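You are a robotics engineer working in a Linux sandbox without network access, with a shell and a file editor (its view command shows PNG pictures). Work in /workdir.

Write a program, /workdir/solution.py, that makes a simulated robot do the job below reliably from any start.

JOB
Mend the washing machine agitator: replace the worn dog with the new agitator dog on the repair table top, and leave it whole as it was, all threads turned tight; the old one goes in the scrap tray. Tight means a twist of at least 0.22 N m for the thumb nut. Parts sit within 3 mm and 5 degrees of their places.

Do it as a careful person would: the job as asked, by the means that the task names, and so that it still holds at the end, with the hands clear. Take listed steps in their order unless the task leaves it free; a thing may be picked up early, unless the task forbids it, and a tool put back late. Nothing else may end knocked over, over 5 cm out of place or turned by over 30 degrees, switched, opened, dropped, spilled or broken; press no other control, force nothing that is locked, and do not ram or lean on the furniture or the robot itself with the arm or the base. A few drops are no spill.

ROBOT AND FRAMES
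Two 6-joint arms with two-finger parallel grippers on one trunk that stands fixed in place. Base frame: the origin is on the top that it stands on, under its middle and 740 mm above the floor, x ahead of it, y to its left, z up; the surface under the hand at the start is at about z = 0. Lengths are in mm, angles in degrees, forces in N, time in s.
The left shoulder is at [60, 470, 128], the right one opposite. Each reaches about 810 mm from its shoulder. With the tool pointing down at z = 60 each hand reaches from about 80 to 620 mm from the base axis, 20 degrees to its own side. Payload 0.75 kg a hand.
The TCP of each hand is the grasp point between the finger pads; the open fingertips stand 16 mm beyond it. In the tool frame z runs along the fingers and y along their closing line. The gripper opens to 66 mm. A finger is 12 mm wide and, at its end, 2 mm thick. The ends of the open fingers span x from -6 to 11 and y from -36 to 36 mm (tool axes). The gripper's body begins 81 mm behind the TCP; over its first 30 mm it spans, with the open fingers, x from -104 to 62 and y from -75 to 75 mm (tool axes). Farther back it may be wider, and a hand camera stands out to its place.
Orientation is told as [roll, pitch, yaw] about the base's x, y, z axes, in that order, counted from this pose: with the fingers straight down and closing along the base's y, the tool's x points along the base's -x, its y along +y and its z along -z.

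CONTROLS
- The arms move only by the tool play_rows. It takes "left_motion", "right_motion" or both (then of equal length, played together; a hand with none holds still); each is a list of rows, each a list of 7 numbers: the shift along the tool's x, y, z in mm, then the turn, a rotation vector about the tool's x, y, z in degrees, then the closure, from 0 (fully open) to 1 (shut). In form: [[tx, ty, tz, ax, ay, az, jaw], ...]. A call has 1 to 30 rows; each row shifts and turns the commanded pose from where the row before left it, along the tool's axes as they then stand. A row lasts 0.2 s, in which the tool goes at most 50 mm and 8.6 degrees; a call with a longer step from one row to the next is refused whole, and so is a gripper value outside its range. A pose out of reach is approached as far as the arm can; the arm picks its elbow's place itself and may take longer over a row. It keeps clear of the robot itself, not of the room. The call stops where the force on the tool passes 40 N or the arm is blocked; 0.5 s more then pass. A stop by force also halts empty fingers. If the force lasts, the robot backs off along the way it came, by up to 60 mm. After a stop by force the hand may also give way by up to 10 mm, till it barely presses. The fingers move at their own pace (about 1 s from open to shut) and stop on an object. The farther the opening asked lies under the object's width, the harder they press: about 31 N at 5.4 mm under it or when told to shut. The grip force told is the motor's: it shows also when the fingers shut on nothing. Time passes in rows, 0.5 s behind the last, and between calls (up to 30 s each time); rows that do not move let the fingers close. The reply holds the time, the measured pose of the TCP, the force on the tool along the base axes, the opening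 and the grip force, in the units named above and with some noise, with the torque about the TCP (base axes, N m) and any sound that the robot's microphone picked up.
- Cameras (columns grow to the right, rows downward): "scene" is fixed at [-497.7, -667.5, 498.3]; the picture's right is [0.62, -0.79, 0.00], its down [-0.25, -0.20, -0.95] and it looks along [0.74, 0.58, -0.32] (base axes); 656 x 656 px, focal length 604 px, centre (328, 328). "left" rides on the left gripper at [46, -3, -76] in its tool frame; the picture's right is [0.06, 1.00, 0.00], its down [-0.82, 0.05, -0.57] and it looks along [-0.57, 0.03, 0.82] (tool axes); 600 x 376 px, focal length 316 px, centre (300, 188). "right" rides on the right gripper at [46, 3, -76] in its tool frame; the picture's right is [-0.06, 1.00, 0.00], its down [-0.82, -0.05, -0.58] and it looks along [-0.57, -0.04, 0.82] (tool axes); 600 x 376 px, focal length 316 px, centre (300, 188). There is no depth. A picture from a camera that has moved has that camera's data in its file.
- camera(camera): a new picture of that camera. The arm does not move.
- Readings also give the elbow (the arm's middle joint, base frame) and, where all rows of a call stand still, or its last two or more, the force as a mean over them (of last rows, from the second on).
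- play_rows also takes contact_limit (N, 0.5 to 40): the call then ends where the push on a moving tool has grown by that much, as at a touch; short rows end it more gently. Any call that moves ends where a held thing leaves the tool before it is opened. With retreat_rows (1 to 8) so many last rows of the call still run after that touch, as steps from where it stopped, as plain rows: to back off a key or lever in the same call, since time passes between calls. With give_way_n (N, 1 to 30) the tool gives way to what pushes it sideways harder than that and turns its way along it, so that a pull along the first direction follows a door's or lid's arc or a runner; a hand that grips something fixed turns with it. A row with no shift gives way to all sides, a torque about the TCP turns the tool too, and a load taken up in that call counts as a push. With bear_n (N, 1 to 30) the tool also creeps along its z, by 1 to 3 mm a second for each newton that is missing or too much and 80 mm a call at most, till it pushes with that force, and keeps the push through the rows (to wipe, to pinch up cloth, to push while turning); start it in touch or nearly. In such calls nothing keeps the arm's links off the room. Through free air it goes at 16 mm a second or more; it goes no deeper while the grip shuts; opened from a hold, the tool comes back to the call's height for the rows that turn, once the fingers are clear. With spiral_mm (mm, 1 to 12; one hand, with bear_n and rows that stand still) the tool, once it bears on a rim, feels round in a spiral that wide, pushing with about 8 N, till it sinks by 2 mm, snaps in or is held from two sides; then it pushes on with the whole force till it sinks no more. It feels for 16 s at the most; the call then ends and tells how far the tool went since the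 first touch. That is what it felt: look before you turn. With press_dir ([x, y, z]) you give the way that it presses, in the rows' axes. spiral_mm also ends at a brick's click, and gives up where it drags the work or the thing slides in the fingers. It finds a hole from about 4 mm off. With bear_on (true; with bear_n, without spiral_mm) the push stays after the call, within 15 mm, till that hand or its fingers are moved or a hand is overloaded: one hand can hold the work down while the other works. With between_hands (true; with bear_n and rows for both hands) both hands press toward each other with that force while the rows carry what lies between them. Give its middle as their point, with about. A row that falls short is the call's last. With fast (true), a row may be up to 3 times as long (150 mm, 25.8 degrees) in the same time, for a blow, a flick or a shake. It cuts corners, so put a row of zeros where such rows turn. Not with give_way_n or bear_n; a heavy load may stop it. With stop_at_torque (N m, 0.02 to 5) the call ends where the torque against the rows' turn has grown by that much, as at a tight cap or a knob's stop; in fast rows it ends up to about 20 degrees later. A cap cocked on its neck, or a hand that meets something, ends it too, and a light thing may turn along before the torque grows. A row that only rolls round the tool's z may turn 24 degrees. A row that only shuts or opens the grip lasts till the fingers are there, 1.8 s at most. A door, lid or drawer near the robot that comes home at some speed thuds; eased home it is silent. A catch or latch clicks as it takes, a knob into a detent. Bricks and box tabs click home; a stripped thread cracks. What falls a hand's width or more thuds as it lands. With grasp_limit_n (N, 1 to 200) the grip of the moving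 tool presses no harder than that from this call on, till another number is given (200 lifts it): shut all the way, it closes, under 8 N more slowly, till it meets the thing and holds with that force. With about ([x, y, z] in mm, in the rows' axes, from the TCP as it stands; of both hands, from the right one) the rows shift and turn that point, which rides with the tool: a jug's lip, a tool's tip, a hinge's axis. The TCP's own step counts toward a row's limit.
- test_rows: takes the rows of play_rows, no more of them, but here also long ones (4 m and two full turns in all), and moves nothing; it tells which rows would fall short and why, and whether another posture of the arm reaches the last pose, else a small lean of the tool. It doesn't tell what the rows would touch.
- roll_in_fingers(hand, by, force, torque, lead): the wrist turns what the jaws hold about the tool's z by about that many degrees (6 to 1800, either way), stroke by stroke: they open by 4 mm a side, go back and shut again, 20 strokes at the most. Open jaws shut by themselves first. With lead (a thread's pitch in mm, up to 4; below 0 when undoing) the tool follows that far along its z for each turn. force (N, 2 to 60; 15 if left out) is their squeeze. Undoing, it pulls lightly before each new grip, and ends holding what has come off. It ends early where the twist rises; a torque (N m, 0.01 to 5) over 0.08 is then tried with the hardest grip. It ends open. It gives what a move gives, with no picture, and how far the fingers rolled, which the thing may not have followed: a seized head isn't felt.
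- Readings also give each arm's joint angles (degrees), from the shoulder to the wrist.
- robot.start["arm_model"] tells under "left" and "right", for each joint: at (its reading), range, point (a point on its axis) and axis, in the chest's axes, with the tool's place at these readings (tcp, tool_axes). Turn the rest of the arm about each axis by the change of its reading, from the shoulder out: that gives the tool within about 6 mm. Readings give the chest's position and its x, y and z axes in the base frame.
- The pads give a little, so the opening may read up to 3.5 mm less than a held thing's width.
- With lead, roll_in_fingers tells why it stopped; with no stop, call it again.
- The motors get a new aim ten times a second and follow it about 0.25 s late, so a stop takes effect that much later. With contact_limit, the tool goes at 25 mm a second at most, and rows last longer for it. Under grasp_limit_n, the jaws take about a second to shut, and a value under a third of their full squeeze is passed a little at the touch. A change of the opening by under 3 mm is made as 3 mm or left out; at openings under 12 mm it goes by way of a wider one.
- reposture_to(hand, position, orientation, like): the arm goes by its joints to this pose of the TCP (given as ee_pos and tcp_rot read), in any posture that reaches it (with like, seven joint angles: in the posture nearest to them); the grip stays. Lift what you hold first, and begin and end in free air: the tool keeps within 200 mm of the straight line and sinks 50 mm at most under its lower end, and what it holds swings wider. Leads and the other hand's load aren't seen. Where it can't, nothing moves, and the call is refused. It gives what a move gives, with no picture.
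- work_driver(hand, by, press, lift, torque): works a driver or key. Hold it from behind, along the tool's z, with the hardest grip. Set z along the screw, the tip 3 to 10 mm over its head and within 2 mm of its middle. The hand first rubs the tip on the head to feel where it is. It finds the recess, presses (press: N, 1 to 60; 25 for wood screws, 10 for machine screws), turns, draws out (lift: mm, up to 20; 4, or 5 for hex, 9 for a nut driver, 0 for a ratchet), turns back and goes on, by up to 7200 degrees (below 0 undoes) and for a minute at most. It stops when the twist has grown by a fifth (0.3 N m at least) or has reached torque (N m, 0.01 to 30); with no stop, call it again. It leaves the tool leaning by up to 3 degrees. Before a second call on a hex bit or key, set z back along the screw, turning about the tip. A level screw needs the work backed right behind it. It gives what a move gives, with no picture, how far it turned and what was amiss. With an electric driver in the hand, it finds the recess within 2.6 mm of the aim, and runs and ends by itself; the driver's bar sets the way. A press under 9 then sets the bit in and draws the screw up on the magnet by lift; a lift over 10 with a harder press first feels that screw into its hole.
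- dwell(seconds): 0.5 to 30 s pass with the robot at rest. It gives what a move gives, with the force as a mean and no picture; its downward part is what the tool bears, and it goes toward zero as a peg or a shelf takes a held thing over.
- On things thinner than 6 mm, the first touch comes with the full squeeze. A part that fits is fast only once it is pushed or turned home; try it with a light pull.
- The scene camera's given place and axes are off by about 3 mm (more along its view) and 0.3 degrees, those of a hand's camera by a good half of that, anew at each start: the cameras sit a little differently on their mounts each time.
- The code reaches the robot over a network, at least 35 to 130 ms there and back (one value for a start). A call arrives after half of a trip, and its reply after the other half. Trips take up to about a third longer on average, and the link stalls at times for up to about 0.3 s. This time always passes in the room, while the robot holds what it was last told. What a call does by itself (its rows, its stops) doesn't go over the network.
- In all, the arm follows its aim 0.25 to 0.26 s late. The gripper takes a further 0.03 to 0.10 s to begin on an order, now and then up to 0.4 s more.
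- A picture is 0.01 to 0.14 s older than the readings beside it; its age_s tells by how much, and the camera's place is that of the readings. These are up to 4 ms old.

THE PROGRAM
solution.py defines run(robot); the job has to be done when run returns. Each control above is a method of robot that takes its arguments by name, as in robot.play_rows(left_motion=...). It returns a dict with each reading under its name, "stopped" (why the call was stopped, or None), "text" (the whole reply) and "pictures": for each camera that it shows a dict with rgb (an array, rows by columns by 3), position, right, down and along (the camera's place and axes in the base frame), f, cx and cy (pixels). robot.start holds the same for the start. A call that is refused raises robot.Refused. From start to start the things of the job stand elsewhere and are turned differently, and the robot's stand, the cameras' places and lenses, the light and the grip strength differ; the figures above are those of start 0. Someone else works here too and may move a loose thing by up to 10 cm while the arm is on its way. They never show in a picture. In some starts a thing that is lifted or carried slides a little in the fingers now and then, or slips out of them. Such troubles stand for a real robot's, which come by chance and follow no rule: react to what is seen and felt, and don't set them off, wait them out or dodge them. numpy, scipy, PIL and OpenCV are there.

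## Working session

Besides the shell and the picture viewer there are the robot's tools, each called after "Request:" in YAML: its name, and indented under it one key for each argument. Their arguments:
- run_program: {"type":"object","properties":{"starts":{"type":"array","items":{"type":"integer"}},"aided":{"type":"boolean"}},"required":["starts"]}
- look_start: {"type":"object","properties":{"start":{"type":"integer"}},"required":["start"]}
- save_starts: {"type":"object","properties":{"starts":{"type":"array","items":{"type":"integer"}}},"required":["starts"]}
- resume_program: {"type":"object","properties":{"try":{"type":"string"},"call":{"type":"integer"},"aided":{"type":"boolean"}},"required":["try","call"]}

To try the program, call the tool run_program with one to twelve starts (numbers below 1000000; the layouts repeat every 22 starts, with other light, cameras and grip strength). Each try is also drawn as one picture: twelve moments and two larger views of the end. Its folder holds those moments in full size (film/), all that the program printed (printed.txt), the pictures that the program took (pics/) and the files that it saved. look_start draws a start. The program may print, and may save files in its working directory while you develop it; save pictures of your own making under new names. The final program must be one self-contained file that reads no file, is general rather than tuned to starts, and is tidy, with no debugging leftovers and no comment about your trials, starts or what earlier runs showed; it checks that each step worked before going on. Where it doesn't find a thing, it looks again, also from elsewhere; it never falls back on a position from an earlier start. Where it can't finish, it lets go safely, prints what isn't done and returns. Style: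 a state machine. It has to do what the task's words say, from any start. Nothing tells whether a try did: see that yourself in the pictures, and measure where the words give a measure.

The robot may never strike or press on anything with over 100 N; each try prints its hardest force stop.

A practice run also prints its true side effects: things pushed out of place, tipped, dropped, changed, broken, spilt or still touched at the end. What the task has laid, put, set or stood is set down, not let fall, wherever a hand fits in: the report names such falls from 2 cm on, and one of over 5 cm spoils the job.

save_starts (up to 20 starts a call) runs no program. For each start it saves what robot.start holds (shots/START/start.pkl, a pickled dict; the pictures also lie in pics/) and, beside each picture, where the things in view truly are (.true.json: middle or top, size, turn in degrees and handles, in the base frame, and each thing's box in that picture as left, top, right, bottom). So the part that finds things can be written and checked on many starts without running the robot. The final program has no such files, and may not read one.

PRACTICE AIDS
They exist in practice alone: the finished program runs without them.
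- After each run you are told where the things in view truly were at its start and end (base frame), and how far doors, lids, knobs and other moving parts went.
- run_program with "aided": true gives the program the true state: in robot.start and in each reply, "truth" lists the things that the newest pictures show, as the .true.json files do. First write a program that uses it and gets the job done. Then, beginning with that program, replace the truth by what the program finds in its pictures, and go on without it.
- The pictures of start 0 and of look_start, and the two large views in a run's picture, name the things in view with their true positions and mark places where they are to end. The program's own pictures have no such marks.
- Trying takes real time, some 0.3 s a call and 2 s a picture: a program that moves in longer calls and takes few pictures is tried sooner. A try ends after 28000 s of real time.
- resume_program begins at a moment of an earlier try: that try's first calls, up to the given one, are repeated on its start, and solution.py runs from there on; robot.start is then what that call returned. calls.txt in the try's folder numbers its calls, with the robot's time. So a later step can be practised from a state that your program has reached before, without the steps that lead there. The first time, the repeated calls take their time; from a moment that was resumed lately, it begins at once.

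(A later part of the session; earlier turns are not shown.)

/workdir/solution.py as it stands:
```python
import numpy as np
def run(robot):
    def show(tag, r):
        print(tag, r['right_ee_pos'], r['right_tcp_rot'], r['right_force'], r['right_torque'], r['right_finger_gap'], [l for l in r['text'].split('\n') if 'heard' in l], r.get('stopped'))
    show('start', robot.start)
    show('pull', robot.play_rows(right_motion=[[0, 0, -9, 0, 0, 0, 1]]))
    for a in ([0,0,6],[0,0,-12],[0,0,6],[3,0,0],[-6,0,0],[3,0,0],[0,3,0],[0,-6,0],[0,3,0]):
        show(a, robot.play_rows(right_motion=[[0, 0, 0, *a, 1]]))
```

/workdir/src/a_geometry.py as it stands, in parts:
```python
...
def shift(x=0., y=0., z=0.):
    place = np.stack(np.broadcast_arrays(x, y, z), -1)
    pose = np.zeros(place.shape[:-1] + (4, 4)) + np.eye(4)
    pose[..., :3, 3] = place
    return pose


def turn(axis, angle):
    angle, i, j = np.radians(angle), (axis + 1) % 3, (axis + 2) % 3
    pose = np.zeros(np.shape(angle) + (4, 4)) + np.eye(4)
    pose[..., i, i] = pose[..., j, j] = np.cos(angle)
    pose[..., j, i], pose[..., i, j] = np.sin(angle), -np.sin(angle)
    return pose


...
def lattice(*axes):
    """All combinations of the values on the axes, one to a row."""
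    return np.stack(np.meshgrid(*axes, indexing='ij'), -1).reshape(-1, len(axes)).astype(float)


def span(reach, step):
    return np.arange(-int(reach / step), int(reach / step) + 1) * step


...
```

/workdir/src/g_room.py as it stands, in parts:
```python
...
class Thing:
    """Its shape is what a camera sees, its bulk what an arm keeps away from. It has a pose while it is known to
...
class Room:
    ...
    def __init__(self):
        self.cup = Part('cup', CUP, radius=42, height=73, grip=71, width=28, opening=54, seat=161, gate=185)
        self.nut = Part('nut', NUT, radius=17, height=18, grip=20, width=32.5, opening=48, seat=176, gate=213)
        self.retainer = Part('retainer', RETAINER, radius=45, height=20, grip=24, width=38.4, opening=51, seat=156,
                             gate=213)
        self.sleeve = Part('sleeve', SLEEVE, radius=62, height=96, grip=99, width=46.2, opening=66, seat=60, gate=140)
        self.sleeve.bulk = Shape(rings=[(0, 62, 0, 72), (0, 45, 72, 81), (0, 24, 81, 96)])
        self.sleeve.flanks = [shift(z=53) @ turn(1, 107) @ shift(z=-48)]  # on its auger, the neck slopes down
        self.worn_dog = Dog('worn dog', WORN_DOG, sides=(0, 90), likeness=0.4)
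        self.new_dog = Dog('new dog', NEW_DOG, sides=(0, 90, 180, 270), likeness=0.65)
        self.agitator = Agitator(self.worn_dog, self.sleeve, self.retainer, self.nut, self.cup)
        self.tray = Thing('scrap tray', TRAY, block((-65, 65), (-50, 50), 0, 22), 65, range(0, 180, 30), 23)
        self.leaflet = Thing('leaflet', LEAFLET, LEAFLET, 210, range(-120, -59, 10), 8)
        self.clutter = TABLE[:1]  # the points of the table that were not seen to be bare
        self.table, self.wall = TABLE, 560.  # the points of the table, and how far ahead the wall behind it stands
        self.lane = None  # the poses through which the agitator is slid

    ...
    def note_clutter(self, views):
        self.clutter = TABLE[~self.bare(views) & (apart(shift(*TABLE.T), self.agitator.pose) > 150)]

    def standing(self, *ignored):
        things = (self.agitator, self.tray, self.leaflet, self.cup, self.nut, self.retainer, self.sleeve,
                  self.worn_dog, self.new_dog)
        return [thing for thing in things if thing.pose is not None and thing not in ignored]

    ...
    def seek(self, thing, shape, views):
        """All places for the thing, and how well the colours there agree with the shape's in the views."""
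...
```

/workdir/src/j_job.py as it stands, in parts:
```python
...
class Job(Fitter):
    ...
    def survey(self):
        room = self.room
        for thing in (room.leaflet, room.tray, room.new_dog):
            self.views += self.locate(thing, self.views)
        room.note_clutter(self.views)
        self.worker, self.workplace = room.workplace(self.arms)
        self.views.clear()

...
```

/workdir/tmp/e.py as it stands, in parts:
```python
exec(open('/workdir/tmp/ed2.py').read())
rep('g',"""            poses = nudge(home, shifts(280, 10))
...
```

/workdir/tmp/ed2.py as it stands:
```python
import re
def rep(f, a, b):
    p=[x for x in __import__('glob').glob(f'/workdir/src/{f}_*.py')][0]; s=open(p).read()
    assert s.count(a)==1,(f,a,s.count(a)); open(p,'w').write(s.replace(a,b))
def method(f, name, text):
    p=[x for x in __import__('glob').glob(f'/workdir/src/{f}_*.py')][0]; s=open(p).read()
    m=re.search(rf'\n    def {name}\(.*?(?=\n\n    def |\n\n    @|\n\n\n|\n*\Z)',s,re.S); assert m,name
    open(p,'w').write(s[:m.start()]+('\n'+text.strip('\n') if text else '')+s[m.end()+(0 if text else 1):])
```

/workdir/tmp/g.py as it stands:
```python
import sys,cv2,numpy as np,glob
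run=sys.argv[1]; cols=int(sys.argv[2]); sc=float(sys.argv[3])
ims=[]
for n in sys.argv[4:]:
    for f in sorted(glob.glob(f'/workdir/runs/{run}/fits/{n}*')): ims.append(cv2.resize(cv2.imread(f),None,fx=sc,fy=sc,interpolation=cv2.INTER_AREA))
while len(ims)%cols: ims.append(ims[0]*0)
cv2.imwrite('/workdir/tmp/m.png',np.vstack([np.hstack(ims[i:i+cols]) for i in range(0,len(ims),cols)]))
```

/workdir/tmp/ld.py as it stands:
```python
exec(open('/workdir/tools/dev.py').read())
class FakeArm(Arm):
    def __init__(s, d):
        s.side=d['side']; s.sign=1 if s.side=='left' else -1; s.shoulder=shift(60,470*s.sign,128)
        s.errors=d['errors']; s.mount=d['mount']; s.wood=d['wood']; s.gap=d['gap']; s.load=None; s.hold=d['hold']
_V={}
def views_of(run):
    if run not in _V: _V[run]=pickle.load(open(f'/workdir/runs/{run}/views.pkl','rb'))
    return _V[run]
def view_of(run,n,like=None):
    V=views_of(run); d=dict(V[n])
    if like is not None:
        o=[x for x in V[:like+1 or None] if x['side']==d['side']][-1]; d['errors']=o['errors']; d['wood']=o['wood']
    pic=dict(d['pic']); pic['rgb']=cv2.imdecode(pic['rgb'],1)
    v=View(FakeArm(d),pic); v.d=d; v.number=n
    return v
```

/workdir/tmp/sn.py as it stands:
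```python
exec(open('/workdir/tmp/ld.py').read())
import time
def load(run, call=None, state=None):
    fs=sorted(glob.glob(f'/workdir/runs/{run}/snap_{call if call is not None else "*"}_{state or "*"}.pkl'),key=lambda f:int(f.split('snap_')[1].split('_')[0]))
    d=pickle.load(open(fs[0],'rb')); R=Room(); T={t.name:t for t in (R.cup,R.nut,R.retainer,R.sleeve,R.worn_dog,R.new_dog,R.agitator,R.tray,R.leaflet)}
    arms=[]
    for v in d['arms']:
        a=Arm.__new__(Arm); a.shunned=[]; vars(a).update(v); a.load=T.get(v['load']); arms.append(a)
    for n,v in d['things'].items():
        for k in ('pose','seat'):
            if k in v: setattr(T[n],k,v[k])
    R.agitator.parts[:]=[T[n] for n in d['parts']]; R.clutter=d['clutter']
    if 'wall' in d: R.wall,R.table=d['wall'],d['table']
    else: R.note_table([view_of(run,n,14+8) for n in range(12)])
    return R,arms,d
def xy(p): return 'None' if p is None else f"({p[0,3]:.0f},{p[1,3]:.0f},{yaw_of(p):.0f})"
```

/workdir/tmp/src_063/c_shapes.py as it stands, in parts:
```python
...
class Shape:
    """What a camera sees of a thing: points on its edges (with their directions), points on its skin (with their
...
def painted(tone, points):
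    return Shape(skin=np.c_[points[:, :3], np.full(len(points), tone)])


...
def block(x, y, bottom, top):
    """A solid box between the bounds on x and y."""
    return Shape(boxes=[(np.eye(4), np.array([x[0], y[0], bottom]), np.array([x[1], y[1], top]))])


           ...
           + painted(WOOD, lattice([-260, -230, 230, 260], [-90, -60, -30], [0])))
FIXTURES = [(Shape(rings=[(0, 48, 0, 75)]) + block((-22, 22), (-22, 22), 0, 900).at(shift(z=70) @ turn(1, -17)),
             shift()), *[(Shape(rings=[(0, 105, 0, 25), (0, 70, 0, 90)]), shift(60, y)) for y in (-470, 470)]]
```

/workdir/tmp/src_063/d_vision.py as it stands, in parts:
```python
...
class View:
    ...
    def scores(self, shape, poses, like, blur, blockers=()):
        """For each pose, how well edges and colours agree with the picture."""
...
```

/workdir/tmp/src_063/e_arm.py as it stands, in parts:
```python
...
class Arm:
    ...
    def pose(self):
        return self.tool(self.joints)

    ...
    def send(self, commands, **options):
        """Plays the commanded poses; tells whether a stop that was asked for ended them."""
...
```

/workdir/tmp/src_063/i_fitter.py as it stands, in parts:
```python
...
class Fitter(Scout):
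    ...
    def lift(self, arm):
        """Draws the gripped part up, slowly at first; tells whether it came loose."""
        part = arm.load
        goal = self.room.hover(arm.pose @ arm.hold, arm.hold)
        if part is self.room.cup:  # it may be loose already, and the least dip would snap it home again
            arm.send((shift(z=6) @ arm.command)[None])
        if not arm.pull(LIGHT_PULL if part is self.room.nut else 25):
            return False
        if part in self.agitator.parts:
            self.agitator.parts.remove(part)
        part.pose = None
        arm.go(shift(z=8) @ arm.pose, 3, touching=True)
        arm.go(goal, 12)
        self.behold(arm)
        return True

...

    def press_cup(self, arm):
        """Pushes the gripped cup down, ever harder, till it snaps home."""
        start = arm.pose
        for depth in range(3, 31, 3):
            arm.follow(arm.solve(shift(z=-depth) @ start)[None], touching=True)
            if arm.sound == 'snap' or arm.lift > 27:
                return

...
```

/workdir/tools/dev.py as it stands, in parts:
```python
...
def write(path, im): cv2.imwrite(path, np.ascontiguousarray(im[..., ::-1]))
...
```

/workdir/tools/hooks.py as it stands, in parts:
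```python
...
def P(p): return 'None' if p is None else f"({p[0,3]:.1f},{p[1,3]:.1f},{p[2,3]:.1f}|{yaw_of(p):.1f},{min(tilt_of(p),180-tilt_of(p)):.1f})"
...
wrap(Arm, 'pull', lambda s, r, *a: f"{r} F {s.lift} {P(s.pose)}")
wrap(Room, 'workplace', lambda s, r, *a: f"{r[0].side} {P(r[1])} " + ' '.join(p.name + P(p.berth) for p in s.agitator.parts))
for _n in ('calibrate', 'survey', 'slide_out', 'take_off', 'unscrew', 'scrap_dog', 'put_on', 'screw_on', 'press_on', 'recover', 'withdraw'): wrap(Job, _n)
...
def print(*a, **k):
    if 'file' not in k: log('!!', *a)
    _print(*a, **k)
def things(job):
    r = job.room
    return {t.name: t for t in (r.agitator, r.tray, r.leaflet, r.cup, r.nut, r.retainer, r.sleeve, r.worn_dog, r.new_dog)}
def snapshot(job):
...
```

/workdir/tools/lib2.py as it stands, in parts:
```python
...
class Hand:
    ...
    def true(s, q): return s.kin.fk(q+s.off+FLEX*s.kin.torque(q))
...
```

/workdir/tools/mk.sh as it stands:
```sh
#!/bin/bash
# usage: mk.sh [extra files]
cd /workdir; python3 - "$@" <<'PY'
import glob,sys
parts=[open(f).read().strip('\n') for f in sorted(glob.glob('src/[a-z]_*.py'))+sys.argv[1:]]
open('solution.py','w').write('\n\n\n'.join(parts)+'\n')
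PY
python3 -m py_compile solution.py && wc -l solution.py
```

Request:
resume_program:
  try: "064_start0"
  call: 99

```text
start 0: the program ran to its end; ended at 225 s after 10 calls; force stops 0; side effects: ag cup is still touched; picture: runs/066_start0/film.png
truly, at the start (base frame, mm): agitator base middle [199.0, -99.0, 105.0], turned -104.0 degrees; thrust ring middle [199.0, -99.0, 57.0], turned -104.0 degrees; agitator dog middle [39.0, -170.0, 11.0], turned 13.0 degrees; auger sleeve middle [199.0, -99.0, 108.0], turned -104.0 degrees; retainer plate middle [199.0, -99.0, 166.0], turned -104.0 degrees; softener cup middle [199.0, -99.0, 198.0], turned -104.0 degrees; scrap top [191.0, 164.0, 4.0], turned -56.0 degrees; leaflet middle [507.0, -301.0, 133.0], turned -91.0 degrees; washer parts box middle [530.0, 420.0, 40.0], turned -78.0 degrees
truly, at the end (base frame, mm): agitator base middle [200.0, -104.0, 105.0], turned -105.0 degrees; thrust ring middle [200.0, -104.0, 57.0], turned -105.0 degrees; agitator dog middle [39.0, -170.0, 11.0], turned 13.0 degrees; auger sleeve middle [200.0, -104.0, 108.0], turned -105.0 degrees; retainer plate middle [200.0, -104.0, 166.0], turned -105.0 degrees; softener cup middle [201.0, -105.0, 207.0], turned -105.0 degrees; scrap top [191.0, 164.0, 4.0], turned -56.0 degrees; scrap tray middle [191.0, 164.0, 11.0], turned -56.0 degrees; leaflet middle [507.0, -301.0, 133.0], turned -91.0 degrees; washer parts box middle [530.0, 420.0, 40.0], turned -78.0 degrees
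start [200.3, -106.2, 232.4] [1.2, 0.6, 87.8] [-1.3, -3.7, 0.6] [0.25, 0.09, -0.02] 27.9 [] None
pull [200.3, -108.5, 232.6] [1.5, 2.0, 87.8] [-3.5, -6.7, -8.6] [0.27, -0.14, 0.03] 27.9 [] None
[0, 0, 6] [199.9, -108.3, 232.6] [1.4, 2.1, 82.3] [-0.8, -2.8, -5.8] [-0.08, 0.22, 0.17] 27.9 [] None
[0, 0, -12] [201.2, -108.9, 232.6] [1.5, 2.0, 92.9] [-2.5, -6.6, -8.4] [0.23, -0.14, -0.17] 27.9 [] None
[0, 0, 6] [200.9, -108.7, 232.6] [1.5, 2.1, 88.2] [-2.4, -6.6, -9.5] [0.19, -0.01, 0.1] 27.9 [] None
[3, 0, 0] [201.3, -107.7, 232.9] [-0.2, 2.2, 87.9] [0.4, 1.1, -0.4] [-0.11, 0.67, 0.2] 28.1 [] None
[-6, 0, 0] [202.3, -108.4, 242.0] [3.6, 0.7, 87.2] [-0.7, -4.6, -3.3] [0.0, -0.18, -0.04] 28.1 ['heard: pop'] None
[3, 0, 0] [202.6, -107.2, 242.3] [1.7, 1.0, 87.9] [0.0, 0.1, 1.4] [-0.09, 0.1, 0.08] 28.1 [] None
[0, 3, 0] [202.5, -109.0, 243.9] [1.3, 3.2, 88.0] [-1.6, -5.1, -3.4] [0.07, 0.01, 0.06] 28.1 [] None
[0, -6, 0] [202.0, -107.7, 240.7] [1.1, -1.1, 87.5] [0.7, 1.8, 4.5] [-0.28, 0.01, -0.02] 28.1 [] None
[0, 3, 0] [202.5, -109.3, 243.2] [1.3, 0.2, 87.5] [-2.4, -5.4, -3.5] [0.07, 0.02, 0.03] 28.1 [] None
```

```bash
cd /workdir && python3 - <<'EOF'
exec(open('/workdir/tmp/ed2.py').read())
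rep('i',"""        if part is self.room.cup:  # it may be loose already, and the least dip would snap it home again
            arm.send((shift(z=6) @ arm.command)[None])
""","""        if part is self.room.cup:
            self.draw_cup(arm)
""")
rep('i',"""    def press_cup(self, arm):""","""    def draw_cup(self, arm):
        \"\"\"Draws on the gripped cup till it pops off, and rocks it if it jams. It may be loose already, and the least
        dip would snap it home again.\"\"\"
        height, command = arm.pose[2, 3], arm.command
        for rise, roll, pitch in ((6, 0, 0), (9, 0, 0), (9, 3, 0), (9, -3, 0), (9, 0, -3), (9, 0, 3), (9, 0, 0)):
            arm.send((shift(z=rise) @ command @ turn(0, roll) @ turn(1, pitch))[None])
            if arm.sound == 'pop' or arm.pose[2, 3] > height + 2:
                return

    def press_cup(self, arm):""")
EOF
sed -n '305,420p' runs/064_start0/out.txt | cut -c1-190 | grep -v "fly\|settle\|grip"; grep -i "side eff\|sk kit" -r runs/064_start0/*.txt runs/064_start0/*.json 2>/dev/null | cut -c1-300 | head -5; ls runs/064_start0
```

```text
[376 t620 r1056]  turn_nut right -299.8 0.0 -> False j6 -149 tq -0.06 F -2.9 (260.3,-141.8,206.3|-150.6,0.3) seat 185.3
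[376 t620 r1056]  lift right
[377 t621 r1058]   pull 10.0 -> True F -3.4 (260.5,-141.4,211.8|-150.3,0.2)
[380 t624 r1063]   behold nut change [-0.68 -0.39 -0.84 -0.23  0.24  0.  ] hold [-1.07 -0.39 20.03] (261.0,-141.1,226.8|-61.3,0.6) T(263,-141,225|130,0) #67 e0.72 c0.85 all[0.72]
[382 t627 r1066]  DROP nut off 11 (270.0,-134.5,234.0|-61.3,0.6)
[384 t630 r1070] !! While trying to unscrew the nut: the nut has left the fingers.
[384 t630 r1070] recover 
[387 t633 r1074]  search_agitator nut
[389 t639 r1080]   sight  agitator (260.3,-142.1,-0.0|-0.0,0.0) 20.0 -> True (261.1,-141.5,-1.0|0.0,0.0) T(261,-142,0|-105,0) #68 e0.76 c0.17 all[0.76]
[389 t639 r1080]   gauge  nut -> None seat 185.3 T(77,37,-5|-162,90) #68 e0.36 c-0.94 all[0.36]
[391 t645 r1087]   sight  agitator (261.1,-141.5,-1.0|0.0,0.0) 20.0 -> True (260.6,-142.0,-1.0|0.0,0.0) T(261,-142,0|-105,0) #69 e0.85 c0.37 all[0.85]
[391 t645 r1087]   gauge  nut -> None seat 185.3  #69 e0.56 c-1.00 all[0.56]
[394 t657 r1098]   sight  agitator (260.6,-142.0,-1.0|0.0,0.0) 20.0 -> True (261.4,-141.9,-0.8|0.0,0.0) T(261,-142,0|-105,0) #70 e0.84 c0.36 all[0.84]
[394 t657 r1098]   gauge  nut -> None seat 185.3 T(77,37,-5|-162,90) #70 e0.44 c-1.00 all[0.44]
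[394 t657 r1106]   hunt nut -> False (270.7,-134.8,0.0|-61.3,0.0) T(77,37,-5|-162,90) #70 e0.00 c-1.00 all[0.0, 0.0, 0.0]
[394 t657 r1106]  locate nut
[398 t678 r1127]   sight  nut (270.7,-134.8,0.0|-61.3,0.0) 20.5 -> False (270.7,-134.8,0.0|-61.3,0.0) T(77,37,-5|-162,90) #71 e0.00 c-1.00 all[0.0, 0.0, 0.0, 0.0, 0.0, 0.0, 0.0, 0.0, 0.0, 0.
[404 t697 r1150]   sight  nut (540.0,400.0,0.0|-61.3,0.0) 20.5 -> True (511.2,392.7,17.3|11.6,85.7)  #73 e0.82 c0.00 all[0.19, 0.74, 0.82, 0.25, 0.59, 0.33, 0.35, 0.2, 0.34, 0.21, 0.17, 0.17
[404 t697 r1150]  stand_up nut
[404 t697 r1150]   approach nut 
[408 t709 r1164]    sight  nut (511.2,392.7,17.3|11.6,85.7) 14.0 180.0 -> False (511.2,392.7,17.3|11.6,85.7)  #74 e0.21 c0.96 all[0.21]
[408 t709 r1164] !! While trying to unscrew the nut: the nut is not where it was.
[408 t709 r1164] recover 
[411 t712 r1167]  locate nut
[413 t717 r1176]   sight  nut (520.5,394.6,0.0|11.6,0.0) 20.5 -> True (531.6,393.7,16.4|-139.9,89.3)  #75 e0.62 c0.62 all[0.49, 0.58, 0.6, 0.58, 0.68, 0.63, 0.62, 0.53, 0.54, 0.46, 0.48, 0.3
[413 t717 r1176]  stand_up nut
[413 t717 r1176]   approach nut 
[416 t726 r1187]    sight  nut (531.6,393.7,16.4|-139.9,89.3) 14.0 180.0 -> False (531.6,393.7,16.4|-139.9,89.3)  #76 e0.25 c0.37 all[0.25]
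[416 t726 r1187] !! While trying to unscrew the nut: the nut is not where it was.
[416 t726 r1187] recover 
[419 t729 r1191]  locate nut
[421 t734 r1198]   sight  nut (524.3,387.5,0.0|-139.9,0.0) 20.5 -> False (531.6,393.7,16.4|-139.9,89.3)  #77 e0.72 c-0.27 all[0.52, 0.3, 0.54, 0.6, 0.66, 0.42, 0.63, 0.61, 0.72, 0.39, 0.39, 
[423 t742 r1211]   sight  nut (548.0,320.0,0.0|-139.9,0.0) 20.5 -> True (530.5,347.9,17.1|-80.2,85.4)  #78 e0.57 c0.99 all[0.3, 0.19, 0.43, 0.32, 0.4, 0.28, 0.38, 0.57, 0.56, 0.24, 0.24, 0.2
[423 t742 r1211]  stand_up nut
[423 t742 r1211]   approach nut 
[426 t748 r1220]    sight  nut (530.5,347.9,17.1|-80.2,85.4) 14.0 180.0 -> True (542.2,340.0,18.3|-71.7,86.0)  #79 e0.41 c0.92 all[0.41]
[429 t752 r1226]    sight  nut (542.2,340.0,18.3|-71.7,86.0) 14.0 180.0 -> False (542.2,340.0,18.3|-71.7,86.0)  #80 e0.35 c-0.86 all[0.35]
[429 t752 r1226] !! While trying to unscrew the nut: the nut is not where it was.
[429 t752 r1226] recover 
[433 t757 r1231]  locate nut
[435 t759 r1237]   sight  nut (545.3,330.9,0.0|-71.7,0.0) 20.5 -> False (542.2,340.0,18.3|-71.7,86.0)  #81 e0.50 c0.88 all[0.32, 0.24, 0.45, 0.4, 0.38, 0.45, 0.41, 0.42, 0.5, 0.35, 0.35, 0.3
[438 t770 r1251]   sight  nut (596.0,376.0,0.0|-71.7,0.0) 20.5 -> False (542.2,340.0,18.3|-71.7,86.0)  #82 e0.40 c0.55 all[0.43, 0.5, 0.4, 0.51, 0.38, 0.36, 0.43, 0.4, 0.35, 0.34, 0.38, 0.38
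[440 t776 r1261]   sight  nut (564.0,368.0,0.0|-71.7,0.0) 20.5 -> False (542.2,340.0,18.3|-71.7,86.0)  #83 e0.45 c0.38 all[0.37, 0.39, 0.34, 0.45, 0.37, 0.5, 0.46, 0.35, 0.42, 0.42, 0.33, 0.
[443 t786 r1275]   sight  nut (588.0,432.0,0.0|-71.7,0.0) 20.5 -> True (567.7,416.0,17.0|7.0,86.5)  #84 e0.61 c0.67 all[0.46, 0.61, 0.58, 0.45, 0.46, 0.41, 0.47, 0.58, 0.33, 0.5, 0.49, 0.52,
[443 t786 r1275]  stand_up nut
[443 t786 r1275]   approach nut 
[447 t801 r1292]    sight  nut (567.7,416.0,17.0|7.0,86.5) 14.0 180.0 -> True (580.6,432.0,15.8|-1.2,86.5)  #85 e0.72 c0.52 all[0.72]
[447 t801 r1292] !! While trying to unscrew the nut: no hand can bring the nut to its place.
[447 t801 r1292] recover 
[450 t805 r1299]  locate agitator
[453 t814 r1313]   sight  agitator (261.4,-141.9,0.0|0.0,0.0) 67.0 -> True (261.4,-141.9,-0.5|0.0,0.0) T(261,-142,0|-105,0) #86 e0.75 c0.69 all[0.75]
[453 t814 r1313]  stand_up agitator
[453 t814 r1313]  locate nut
[456 t821 r1324]   sight  nut (590.2,431.8,0.0|-1.2,0.0) 20.5 -> True (600.9,419.5,12.1|178.8,89.6) T(77,37,-5|-162,90) #87 e0.48 c1.00 all[0.58, 0.51, 0.37, 0.4, 0.49, 0.59, 0.38, 0.44, 0.4
[456 t821 r1324]  stand_up nut
[456 t821 r1324]   approach nut 
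[459 t826 r1332]    sight  nut (600.9,419.5,12.1|178.8,89.6) 14.0 180.0 -> True (618.3,417.7,11.5|178.9,88.2) T(77,37,-5|-162,90) #88 e0.40 c0.60 all[0.4]
[462 t834 r1344]    sight  nut (618.3,417.7,11.5|178.9,88.2) 14.0 180.0 -> False (618.3,417.7,11.5|178.9,88.2) T(77,37,-5|-162,90) #89 e0.41 c-0.73 all[0.41]
[462 t834 r1344] !! While trying to unscrew the nut: the nut is not where it was.
[462 t834 r1344] withdraw 
[463 t836 r1347]   >> left hand out of reach, approached as far as the arm can: row 1 (row 1: the arm can't take that pose from this posture; short by 0.0 mm and 3.0 degrees)
[466 t844 r1356] !! Not done: unscrew the nut; take off the retainer; take off the sleeve; put the worn dog in the scrap tray; set in the new dog; put on the sleeve; put on the retainer; scr
[466 t844 r1356] end cpu 102 mem 595
calls.txt
film
film.png
fits
out.txt
pics
printed.txt
snap_0_CALIBRATE.pkl
snap_116_CUP_OFF.pkl
snap_144_CUP_OFF.pkl
snap_212_CUP_OFF.pkl
snap_252_SLIDE_OUT.pkl
snap_285_NUT_OFF.pkl
snap_45_SURVEY.pkl
snap_54_CUP_OFF.pkl
snap_84_CUP_OFF.pkl
solution.py
views.pkl
```

```bash
cd /workdir && ls runs/064_start0/fits | sed -n '/^07[1-9]\|^08/p' | tr '\n' ' '; python3 tmp/g.py 064_start0 3 0.5 071 073 074 075 078 084
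```

```text
071_nut.jpg 073_nut.jpg 074_nut.jpg 075_nut.jpg 076_nut.jpg 077_nut.jpg 078_nut.jpg 079_nut.jpg 080_nut.jpg 081_nut.jpg 082_nut.jpg 083_nut.jpg 084_nut.jpg 085_nut.jpg 086_agitator.jpg 087_nut.jpg 088_nut.jpg 089_nut.jpg 
```

View /workdir/tmp/m.png

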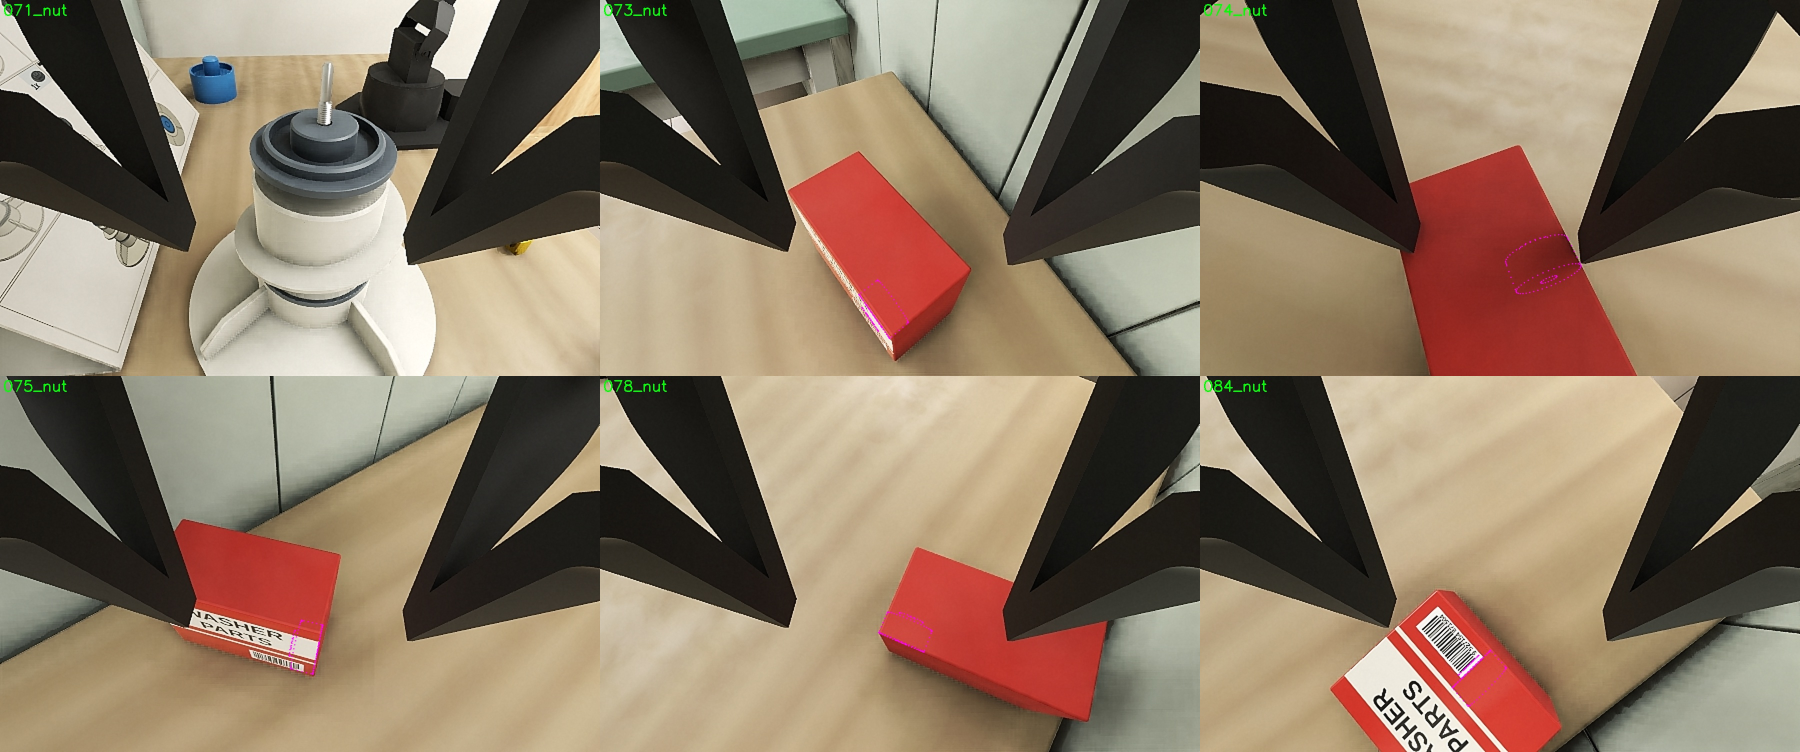

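```bash
cd /workdir && python3 - <<'EOF'
import json,glob,collections
for n in range(22):
    T={}
    for f in glob.glob(f'shots/{n}/pics/*.true.json'):
        d=json.load(open(f))
        for o in (d if isinstance(d,list) else d.get('things',[])): T[o['name']]=o
    print(n,[(k,[round(x) for x in o.get('centre',o.get('top',[0]))],[round(x) for x in o.get('size',[])]) for k,o in T.items() if k not in ('agitator base','thrust ring','agitator dog','auger sleeve','retainer plate','softener cup','scrap','scrap tray','leaflet','thumb nut')])
EOF
```

```text
0 [('washer parts box', [530, 420, 40], [100, 50, 80])]
1 []
2 [('washer parts box', [480, 320, 40], [100, 50, 80])]
3 []
4 [('washer parts box', [530, 320, 40], [100, 50, 80])]
5 [('washer parts box', [530, 320, 40], [100, 50, 80])]
6 []
7 []
8 []
9 [('washer parts box', [530, 420, 40], [100, 50, 80])]
10 []
11 []
12 []
13 [('washer parts box', [530, 320, 40], [100, 50, 80])]
14 []
15 [('washer parts box', [530, 420, 40], [100, 50, 80])]
16 []
17 []
18 [('washer parts box', [530, 420, 40], [100, 50, 80])]
19 [('washer parts box', [530, 420, 40], [100, 50, 80])]
20 []
21 [('washer parts box', [480, 370, 40], [100, 50, 80])]
```

```bash
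cd /workdir && python3 - <<'EOF'
exec(open('/workdir/tmp/ed2.py').read())
rep('c',"""FIXTURES = [""","""BOX = (block((-62, 62), (-40, 40), 0, 90) + painted(RED, lattice(span(42, 14), span(18, 18), [80]))
       + painted(WOOD, np.vstack([lattice(span(50, 25), [-60, 60], [0]), lattice([-85, 85], span(25, 25), [0])])))
FIXTURES = [""")
rep('g',"""        self.clutter = TABLE[:1]""","""        self.box = Thing('parts box', BOX, BOX, 50, range(0, 180, 20))
        self.clutter = TABLE[:1]""")
rep('g',"""        things = (self.agitator, self.tray, self.leaflet, self.cup, self.nut, self.retainer, self.sleeve,
                  self.worn_dog, self.new_dog)""","""        things = (self.agitator, self.tray, self.leaflet, self.box, self.cup, self.nut, self.retainer, self.sleeve,
                  self.worn_dog, self.new_dog)""")
EOF
tools/mk.sh; cat > tmp/b1.py <<'EOF'
exec(open('/workdir/tmp/sn.py').read())
import sys
runs='064_start0 064_start1 064_start2 063_start487 064_start4 064_start5 064_start6 063_start491 064_start8 064_start9 052_start10 063_start451 063_start408 064_start13 063_start454 054_start301 063_start434 054_start303 063_start436 054_start305 054_start306 054_start307'.split()
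for l,run in enumerate(runs):
    if l%2!=int(sys.argv[1])%2: continue
    R,arms,d=load(run,56) if l==13 else load(run,None,'CUP_OFF')
    V=views_of(run); n=len([v for v in V if v['call']<=50])
    views=[view_of(run,i,n) for i in range(n)]
    t=time.time(); poses,scores=R.seek(R.box,BOX,views); p=poses[scores.argmax()]
    T=[(o['centre'][:2],o['yaw']) for v in V for k,o in v['truth'].items() if 'box' in k][:1]
    print(l,run,n,xy(p),round(scores.max(),2),T,f'{time.time()-t:.1f}s',flush=True)
    _V.clear()
EOF
(OMP_NUM_THREADS=1 python3 tmp/b1.py 0 > tmp/w3_0.txt 2>&1 & OMP_NUM_THREADS=1 python3 tmp/b1.py 1 > tmp/w3_1.txt 2>&1; wait); cat tmp/w3_0.txt tmp/w3_1.txt | sort -n
```

```text
1903 solution.py
0 064_start0 21 (528,400,100) 2.87 [([530.0, 420.0], -78.0)] 1.3s
1 064_start1 22 (402,462,40) 2.16 [([530.0, 720.0], -78.0)] 1.1s
2 064_start2 21 (478,312,100) 2.69 [([480.0, 320.0], -78.0)] 1.1s
3 063_start487 21 (490,550,100) 2.5 [([530.0, 720.0], -78.0)] 1.1s
4 064_start4 21 (515,325,100) 3.57 [([530.0, 320.0], -78.0)] 1.2s
5 064_start5 21 (528,325,100) 2.43 [([530.0, 320.0], -78.0)] 1.2s
6 064_start6 21 (565,-100,100) 1.65 [([530.0, 520.0], -78.0)] 1.2s
7 063_start491 21 (528,700,100) 2.49 [([530.0, 720.0], -78.0)] 1.3s
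8 064_start8 21 (540,688,80) 1.87 [([530.0, 720.0], -78.0)] 1.1s
9 064_start9 21 (528,412,120) 2.18 [([530.0, 420.0], -78.0)] 1.3s
10 052_start10 22 (478,525,100) 2.39 [([530.0, 720.0], -78.0)] 1.2s
11 063_start451 21 (478,538,60) 2.6 [([530.0, 720.0], -78.0)] 1.2s
12 063_start408 22 (540,112,100) 2.21 [([530.0, 520.0], -78.0)] 1.4s
13 064_start13 21 (528,325,100) 2.64 [([530.0, 320.0], -78.0)] 1.0s
14 063_start454 21 (440,538,40) 2.72 [([480.0, 670.0], -78.0)] 1.0s
15 054_start301 21 (515,412,100) 2.91 [([530.0, 420.0], -78.0)] 1.2s
16 063_start434 22 (402,425,20) 2.57 [([530.0, 720.0], -78.0)] 1.1s
17 054_start303 21 (540,550,60) 2.7 [([530.0, 720.0], -78.0)] 1.1s
18 063_start436 22 (515,425,100) 2.67 [([530.0, 420.0], -78.0)] 1.3s
19 054_start305 21 (478,150,140) 1.84 [([530.0, 420.0], -78.0)] 1.3s
20 054_start306 21 (528,700,80) 1.73 [([530.0, 720.0], -78.0)] 1.1s
21 054_start307 21 (478,362,100) 2.09 [([480.0, 370.0], -78.0)] 1.0s
```

```bash
cd /workdir && python3 - <<'EOF'
exec(open('/workdir/tmp/ed2.py').read())
rep('c',"""BOX = (block((-62, 62), (-40, 40), 0, 90) + painted(RED, lattice(span(42, 14), span(18, 18), [80]))
       + painted(WOOD, np.vstack([lattice(span(50, 25), [-60, 60], [0]), lattice([-85, 85], span(25, 25), [0])])))
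""","""BOX = block((-65, 65), (-45, 45), 0, 90) + painted(RED, lattice(span(45, 15), span(20, 20), [5, 78]))
""")
EOF
tools/mk.sh; (OMP_NUM_THREADS=1 python3 tmp/b1.py 0 > tmp/w3_0.txt 2>&1 & OMP_NUM_THREADS=1 python3 tmp/b1.py 1 > tmp/w3_1.txt 2>&1; wait); cat tmp/w3_0.txt tmp/w3_1.txt | sort -n
```

```text
1902 solution.py
0 064_start0 21 (528,425,100) 2.21 [([530.0, 420.0], -78.0)] 1.4s
1 064_start1 22 (528,700,100) 0.33 [([530.0, 720.0], -78.0)] 1.3s
2 064_start2 21 (478,312,100) 2.14 [([480.0, 320.0], -78.0)] 1.1s
3 063_start487 21 (528,700,80) 1.15 [([530.0, 720.0], -78.0)] 1.2s
4 064_start4 21 (528,325,100) 2.88 [([530.0, 320.0], -78.0)] 1.2s
5 064_start5 21 (528,312,100) 2.14 [([530.0, 320.0], -78.0)] 1.2s
6 064_start6 21 (540,512,120) 0.48 [([530.0, 520.0], -78.0)] 1.2s
7 063_start491 21 (540,700,100) 1.62 [([530.0, 720.0], -78.0)] 1.2s
8 064_start8 21 (540,700,100) 1.16 [([530.0, 720.0], -78.0)] 1.1s
9 064_start9 21 (540,425,120) 1.2 [([530.0, 420.0], -78.0)] 1.2s
10 052_start10 22 (540,700,100) 1.49 [([530.0, 720.0], -78.0)] 1.1s
11 063_start451 21 (540,700,100) 1.16 [([530.0, 720.0], -78.0)] 1.1s
12 063_start408 22 (528,525,120) 1.46 [([530.0, 520.0], -78.0)] 1.3s
13 064_start13 21 (528,325,100) 2.33 [([530.0, 320.0], -78.0)] 1.1s
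14 063_start454 21 (478,675,100) 1.01 [([480.0, 670.0], -78.0)] 1.0s
15 054_start301 21 (528,425,100) 1.7 [([530.0, 420.0], -78.0)] 1.2s
16 063_start434 22 (515,700,100) 0.59 [([530.0, 720.0], -78.0)] 1.2s
17 054_start303 21 (590,688,100) 1.66 [([530.0, 720.0], -78.0)] 1.2s
18 063_start436 22 (552,412,20) 1.27 [([530.0, 420.0], -78.0)] 1.4s
19 054_start305 21 (540,425,120) 0.82 [([530.0, 420.0], -78.0)] 1.3s
20 054_start306 21 (528,700,100) 1.03 [([530.0, 720.0], -78.0)] 1.1s
21 054_start307 21 (502,350,20) 1.21 [([480.0, 370.0], -78.0)] 1.1s
```

```bash
cd /workdir && python3 - <<'EOF'
exec(open('/workdir/tmp/ed2.py').read())
rep('c',"""BOX = block((-65, 65), (-45, 45), 0, 90) + painted""","""BOX = Shape(rings=[(0, 72, 0, 90)]) + painted""")
rep('j',"""        room.note_clutter(self.views)
""","""        poses, scores = room.seek(room.box, BOX, self.views)  # it is as red as the nut, and stands in the way
        room.box.pose = poses[scores.argmax()] if scores.max() > 0.2 else None
        room.note_clutter(self.views)
""")
s=open('/workdir/tools/hooks.py').read()
s=s.replace("r.tray, r.leaflet, r.cup","r.tray, r.leaflet, r.box, r.cup")
s=s.replace("for p in s.agitator.parts))","for p in s.agitator.parts) + ' box' + P(s.box.pose))")
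open('/workdir/tools/hooks.py','w').write(s)
s=open('/workdir/tmp/sn.py').read()
s=s.replace("R.tray,R.leaflet)","R.tray,R.leaflet,R.box)")
open('/workdir/tmp/sn.py','w').write(s)
EOF
for r in 064_start4 064_start3; do echo == $r; grep -n "DROP\|!!" runs/$r/out.txt | cut -c1-150; done; sed -n '/DROP retainer/,$p' runs/064_start4/out.txt | cut -c1-170 | grep -v "fly\|settle\|grip" | head -40;  sed -n '/DROP sleeve/,$p' runs/064_start3/out.txt | cut -c1-170 | grep -v "fly\|settle\|grip" | head -24
```

```text
== 064_start4
200:[253 t427 r682]  DROP retainer off 29 (190.1,-268.9,227.7|-0.6,0.3)
201:[255 t430 r686] !! While trying to take off the retainer: the retainer has left the fingers.
244:[301 t577 r876] !! While trying to take off the retainer: the retainer cannot be found.
289:[348 t735 r1054] !! While trying to take off the retainer: the retainer cannot be found.
331:[396 t881 r1227] !! While trying to take off the retainer: the retainer cannot be found.
371:[442 t1029 r1420] !! While trying to take off the retainer: the retainer cannot be found.
416:[488 t1183 r1628] !! While trying to take off the retainer: the retainer cannot be found.
421:[491 t1190 r1636] !! Not done: take off the retainer; take off the sleeve; put the worn dog in the scrap tray; set in the new dog; put on the slee
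== 064_start3
181:[211 t390 r640]  DROP nut off 15 (208.6,203.7,230.6|-61.4,0.5)
183:[213 t393 r644] !! While trying to unscrew the nut: the nut has left the fingers.
204:[227 t443 r709] !! While trying to unscrew the nut: the nut is not where it was.
231:[254 t480 r759]  DROP retainer off 37 (238.8,180.5,225.9|-0.1,0.2)
232:[256 t482 r763] !! While trying to take off the retainer: the retainer has left the fingers.
288:[328 t599 r951]  DROP sleeve off 33 (170.9,187.1,220.7|0.4,0.6)
290:[330 t602 r955] !! While trying to take off the sleeve: the sleeve has left the fingers.
317:[347 t655 r1022] !! While trying to put the worn dog in the scrap tray: the agitator is not where it was.
346:[389 t780 r1151] !! While trying to put the worn dog in the scrap tray: the agitator cannot be found.
376:[435 t920 r1308] !! While trying to put the worn dog in the scrap tray: the agitator cannot be found.
406:[478 t1050 r1459] !! While trying to put the worn dog in the scrap tray: the agitator cannot be found.
436:[521 t1180 r1616] !! While trying to put the worn dog in the scrap tray: the agitator cannot be found.
462:[559 t1286 r1753] !! While trying to put the worn dog in the scrap tray: the agitator cannot be found.
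467:[562 t1291 r1759] !! Not done: put the worn dog in the scrap tray; set in the new dog; put on the sleeve; put on the retainer; screw the nut tight
[253 t427 r682]  DROP retainer off 29 (190.1,-268.9,227.7|-0.6,0.3)
[255 t430 r686] !! While trying to take off the retainer: the retainer has left the fingers.
[255 t430 r686] recover 
[258 t433 r688]  search_agitator retainer
[260 t435 r692]   sight  agitator (210.5,-250.9,-0.0|0.0,0.0) 20.0 -> False (210.5,-250.9,-0.0|0.0,0.0) T(206,-251,0|-127,0) #52 e0.50 c-0.23 all[0.5]
[262 t440 r697]   sight  agitator (210.5,-250.9,-0.0|0.0,0.0) 20.0 -> False (210.5,-250.9,-0.0|0.0,0.0) T(206,-251,0|-127,0) #53 e0.51 c-0.02 all[0.51]
[265 t450 r708]   sight  agitator (210.5,-250.9,-0.0|0.0,0.0) 20.0 -> False (210.5,-250.9,-0.0|0.0,0.0) T(206,-251,0|-127,0) #54 e0.52 c-0.11 all[0.52]
[265 t450 r717]   hunt retainer -> False (190.7,-269.7,0.0|-0.7,0.0) T(46,-271,0|-134,180) #54 e0.47 c0.02 all[0.0, 0.75, 0.47]
[265 t450 r717]  locate retainer
[267 t465 r731]   sight  retainer (190.7,-269.7,0.0|-0.7,0.0) 34.5 -> False (190.7,-269.7,0.0|-0.7,0.0) T(46,-271,0|-134,180) #55 e0.00 c-1.00 all[0.0]
[278 t503 r774]   sight  retainer (41.2,-281.2,0.0|-0.7,0.0) 34.5 -> False (190.7,-269.7,0.0|-0.7,0.0) T(46,-271,0|-134,180) #59 e0.24 c0.52 all[0.24]
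[280 t510 r784]   sight  retainer (52.5,-270.0,0.0|-0.7,0.0) 34.5 -> False (190.7,-269.7,0.0|-0.7,0.0) T(46,-271,0|-134,180) #60 e0.27 c-0.22 all[0.27]
[283 t520 r797]   sight  retainer (63.8,-258.8,0.0|-0.7,0.0) 34.5 -> False (190.7,-269.7,0.0|-0.7,0.0) T(46,-271,0|-134,180) #61 e0.23 c0.03 all[0.23]
[286 t530 r810]   sight  retainer (52.5,-303.8,0.0|-0.7,0.0) 34.5 -> False (190.7,-269.7,0.0|-0.7,0.0) T(46,-271,0|-134,180) #62 e0.24 c0.54 all[0.24]
[288 t537 r820]   sight  retainer (75.0,-292.5,0.0|-0.7,0.0) 34.5 -> False (190.7,-269.7,0.0|-0.7,0.0) T(46,-271,0|-134,180) #63 e0.24 c-0.73 all[0.24]
[290 t542 r827]   sight  retainer (75.0,-247.5,0.0|-0.7,0.0) 34.5 -> False (190.7,-269.7,0.0|-0.7,0.0) T(46,-271,0|-134,180) #64 e0.23 c-0.07 all[0.23]
[293 t551 r841]   sight  retainer (30.0,-247.5,0.0|-0.7,0.0) 34.5 -> False (190.7,-269.7,0.0|-0.7,0.0) T(46,-271,0|-134,180) #65 e0.17 c0.39 all[0.17]
[295 t558 r850]   sight  retainer (30.0,-247.5,0.0|-0.7,0.0) 34.5 -> False (190.7,-269.7,0.0|-0.7,0.0) T(46,-271,0|-134,180) #66 e0.26 c0.37 all[0.26]
[298 t568 r864]   sight  retainer (18.8,-281.2,0.0|-0.7,0.0) 34.5 -> False (190.7,-269.7,0.0|-0.7,0.0) T(46,-271,0|-134,180) #67 e0.22 c0.31 all[0.22]
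[301 t577 r875]   sight  retainer (52.5,-315.0,0.0|-0.7,0.0) 34.5 -> False (190.7,-269.7,0.0|-0.7,0.0) T(46,-271,0|-134,180) #68 e0.33 c-0.66 all[0.33]
[301 t577 r876] !! While trying to take off the retainer: the retainer cannot be found.
[301 t577 r876] recover 
[303 t579 r879]  locate agitator
[306 t588 r889]   sight  agitator (210.5,-250.9,0.0|0.0,0.0) 67.0 -> True (210.0,-250.0,0.3|0.0,0.0) T(206,-251,0|-127,0) #69 e0.72 c0.82 all[0.72]
[306 t588 r889]  stand_up agitator
[306 t588 r889]  search_agitator retainer
[308 t595 r896]   sight  agitator (210.0,-250.0,0.3|0.0,0.0) 20.0 -> False (210.0,-250.0,0.3|0.0,0.0) T(206,-251,0|-127,0) #70 e0.49 c-0.23 all[0.49]
[310 t600 r902]   sight  agitator (210.0,-250.0,0.3|0.0,0.0) 20.0 -> False (210.0,-250.0,0.3|0.0,0.0) T(206,-251,0|-127,0) #71 e0.51 c-0.02 all[0.51]
[313 t610 r914]   sight  agitator (210.0,-250.0,0.3|0.0,0.0) 20.0 -> False (210.0,-250.0,0.3|0.0,0.0) T(206,-251,0|-127,0) #72 e0.51 c-0.09 all[0.51]
[313 t610 r925]   hunt retainer -> False (190.7,-269.7,0.0|-0.7,0.0) T(46,-271,0|-134,180) #72 e0.67 c-0.20 all[0.0, 0.6, 0.67]
[313 t610 r925]  locate retainer
[315 t626 r939]   sight  retainer (190.7,-269.7,0.0|-0.7,0.0) 34.5 -> False (190.7,-269.7,0.0|-0.7,0.0) T(46,-271,0|-134,180) #73 e0.00 c-1.00 all[0.0]
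[326 t664 r978]   sight  retainer (41.2,-281.2,0.0|-0.7,0.0) 34.5 -> False (190.7,-269.7,0.0|-0.7,0.0) T(46,-271,0|-134,180) #77 e0.20 c0.42 all[0.2]
[328 t671 r985]   sight  retainer (52.5,-270.0,0.0|-0.7,0.0) 34.5 -> False (190.7,-269.7,0.0|-0.7,0.0) T(46,-271,0|-134,180) #78 e0.28 c-0.05 all[0.28]
[331 t682 r997]   sight  retainer (63.8,-258.8,0.0|-0.7,0.0) 34.5 -> False (190.7,-269.7,0.0|-0.7,0.0) T(46,-271,0|-134,180) #79 e0.20 c0.29 all[0.2]
[334 t691 r1006]   sight  retainer (63.8,-303.8,0.0|-0.7,0.0) 34.5 -> False (190.7,-269.7,0.0|-0.7,0.0) T(46,-271,0|-134,180) #80 e0.19 c0.34 all[0.19]
[336 t698 r1014]   sight  retainer (75.0,-292.5,0.0|-0.7,0.0) 34.5 -> False (190.7,-269.7,0.0|-0.7,0.0) T(46,-271,0|-134,180) #81 e0.24 c-0.29 all[0.24]
[338 t702 r1020]   sight  retainer (30.0,-292.5,0.0|-0.7,0.0) 34.5 -> False (190.7,-269.7,0.0|-0.7,0.0) T(46,-271,0|-134,180) #82 e0.23 c-0.04 all[0.23]
[341 t712 r1029]   sight  retainer (75.0,-247.5,0.0|-0.7,0.0) 34.5 -> False (190.7,-269.7,0.0|-0.7,0.0) T(46,-271,0|-134,180) #83 e0.20 c0.13 all[0.2]
[343 t719 r1036]   sight  retainer (30.0,-247.5,0.0|-0.7,0.0) 34.5 -> False (190.7,-269.7,0.0|-0.7,0.0) T(46,-271,0|-134,180) #84 e0.26 c0.26 all[0.26]
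[328 t599 r951]  DROP sleeve off 33 (170.9,187.1,220.7|0.4,0.6)
[329 t601 r954]  >> heard: thud
[330 t602 r955] !! While trying to take off the sleeve: the sleeve has left the fingers.
[330 t602 r955] recover 
[333 t605 r958]  search_agitator sleeve
[335 t607 r961]   sight  agitator (200.5,191.8,1.2|-0.0,0.0) 20.0 -> False (200.5,191.8,1.2|-0.0,0.0) T(201,186,0|-113,0) #69 e0.35 c0.66 all[0.35]
[337 t613 r967]   sight  agitator (200.5,191.8,1.2|-0.0,0.0) 20.0 -> True (201.0,192.6,1.0|-0.0,0.0) T(201,186,0|-113,0) #70 e0.44 c0.36 all[0.44]
[337 t613 r967]   gauge  sleeve -> None seat 60.0 T(180,178,87|-125,26) #70 e0.33 c0.40 all[0.33]
[340 t624 r979]   sight  agitator (201.0,192.6,1.0|-0.0,0.0) 20.0 -> False (201.0,192.6,1.0|-0.0,0.0) T(201,186,0|-113,0) #71 e0.35 c0.48 all[0.35]
[340 t624 r992]   hunt sleeve -> False (170.7,188.2,0.0|0.5,0.0) T(180,178,87|-125,26) #71 e0.53 c0.57 all[0.37, 0.48, 0.53]
[340 t624 r992]  locate sleeve
[343 t644 r1011]   sight  sleeve (170.7,188.2,0.0|0.5,0.0) 43.0 -> True (200.6,177.7,0.3|0.5,0.0) T(180,178,87|-125,26) #72 e0.62 c0.61 all[0.56, 0.44, 0.24, 0.41, 0.62, 
[343 t644 r1011]  stand_up sleeve
[343 t644 r1011] STATE SLEEVE_OFF cpu 82 mem 1004
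[343 t644 r1011] take_off sleeve
[343 t644 r1011] STATE DOG_OUT cpu 82 mem 1004
[343 t644 r1011] scrap_dog 
[347 t655 r1022]  sight  agitator (201.0,192.6,1.0|-0.0,0.0) 14.0 180.0 -> False (201.0,192.6,1.0|-0.0,0.0) T(201,186,0|-113,0) #73 e0.21 c-0.48 all[0.21]
[347 t655 r1022] !! While trying to put the worn dog in the scrap tray: the agitator is not where it was.
[347 t655 r1022] recover 
[349 t657 r1024]  locate agitator
[351 t660 r1028]   sight  agitator (196.2,192.6,0.0|-0.0,0.0) 67.0 -> False (201.0,192.6,1.0|-0.0,0.0) T(201,186,0|-113,0) #74 e0.30 c-0.42 all[0.3]
[389 t780 r1151] !! While trying to put the worn dog in the scrap tray: the agitator cannot be found.
[389 t780 r1151] recover 
```

```bash
cd /workdir && cat tmp/slips.py | head -30; python3 tmp/slips.py | cut -c1-220 | tail -30
```

```text
import glob,re
for f in sorted(glob.glob('/workdir/runs/0*/out.txt')):
    L=open(f).read().split('\n')
    for k,l in enumerate(L):
        m=re.search(r'to (.*): the (.*) has left the fingers',l)
        if m and not any('DROP' in x for x in L[k-3:k]):
            ctx=[x for x in L[:k] if re.search(r'\] +(lift|set_down|insert|slide|approach|turn_nut|behold|fly|lower|pull|press_cup) ',x)][-1]
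            nxt=[re.search(r'T\(.*?\)',x) for x in L[k:k+40] if re.search(rf'(sight|gauge) +{m[2]}',x)]
            print(f.split('/')[-2],m[1][:22],'|',m[2],'|',re.sub(r' +',' ',ctx.split(']',1)[1])[:70],'|',[n[0] for n in nxt if n][:1])
030_start12 take off the cup | cup |  set_down left (415.0,450.0,0.0|120.0,0.0) | ['T(124,246,-6|-140,90)']
033_start1 take off the cup | cup |  pull 25.0 -> True F -3.4 (141.2,232.7,241.1|-119.8,15.0) | ['T(142,231,163|-85,0)']
033_start2 take off the sleeve | sleeve |  set_down right (415.0,-225.0,0.0|-0.0,0.0) | ['T(413,-220,0|-89,0)']
034_start16 take off the retainer | retainer |  set_down left (490.0,525.0,0.0|120.0,0.0) | ['T(486,457,0|30,0)']
035_start16 take off the cup | cup |  set_down left (415.0,600.0,0.0|60.0,0.0) | ['T(443,513,0|-24,0)']
035_start2 unscrew the nut | nut |  set_down right (190.0,-600.0,0.0|60.0,0.0) | ['T(197,-593,0|-102,0)']
036_start1 take off the cup | cup |  set_down left (515.0,600.0,0.0|180.0,0.0) | ['T(442,435,0|38,0)']
036_start19 unscrew the nut | nut |  behold nut change [ 0.32 0.37 -1.55 -0.42 0.15 -0. ] hold [ 0.5 0.37  | ['T(232,-310,0|-90,180)']
052_start16 take off the sleeve | sleeve |  set_down left (422.0,354.8,67.0|-60.0,73.0) | ['T(393,323,0|-17,0)']
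054_start305 put on the retainer | retainer |  insert right retainer 2.7 | ['T(265,-403,0|-150,0)']
054_start309 take off the cup | cup |  set_down left (515.0,225.0,0.0|120.0,0.0) | ['T(118,214,141|-76,29)']
054_start311 take off the retainer | retainer |  pull 25.0 -> True F -3.3 (203.7,186.8,188.1|-59.8,0.1) | ['T(204,183,156|-106,0)']
063_start436 put the worn dog in th | worn dog |  behold worn dog change [-0.21 -0.11 0.03 0.14 -0.82 0.01] hold [-0.91 | ['T(292,-38,-3|-74,67)']
```

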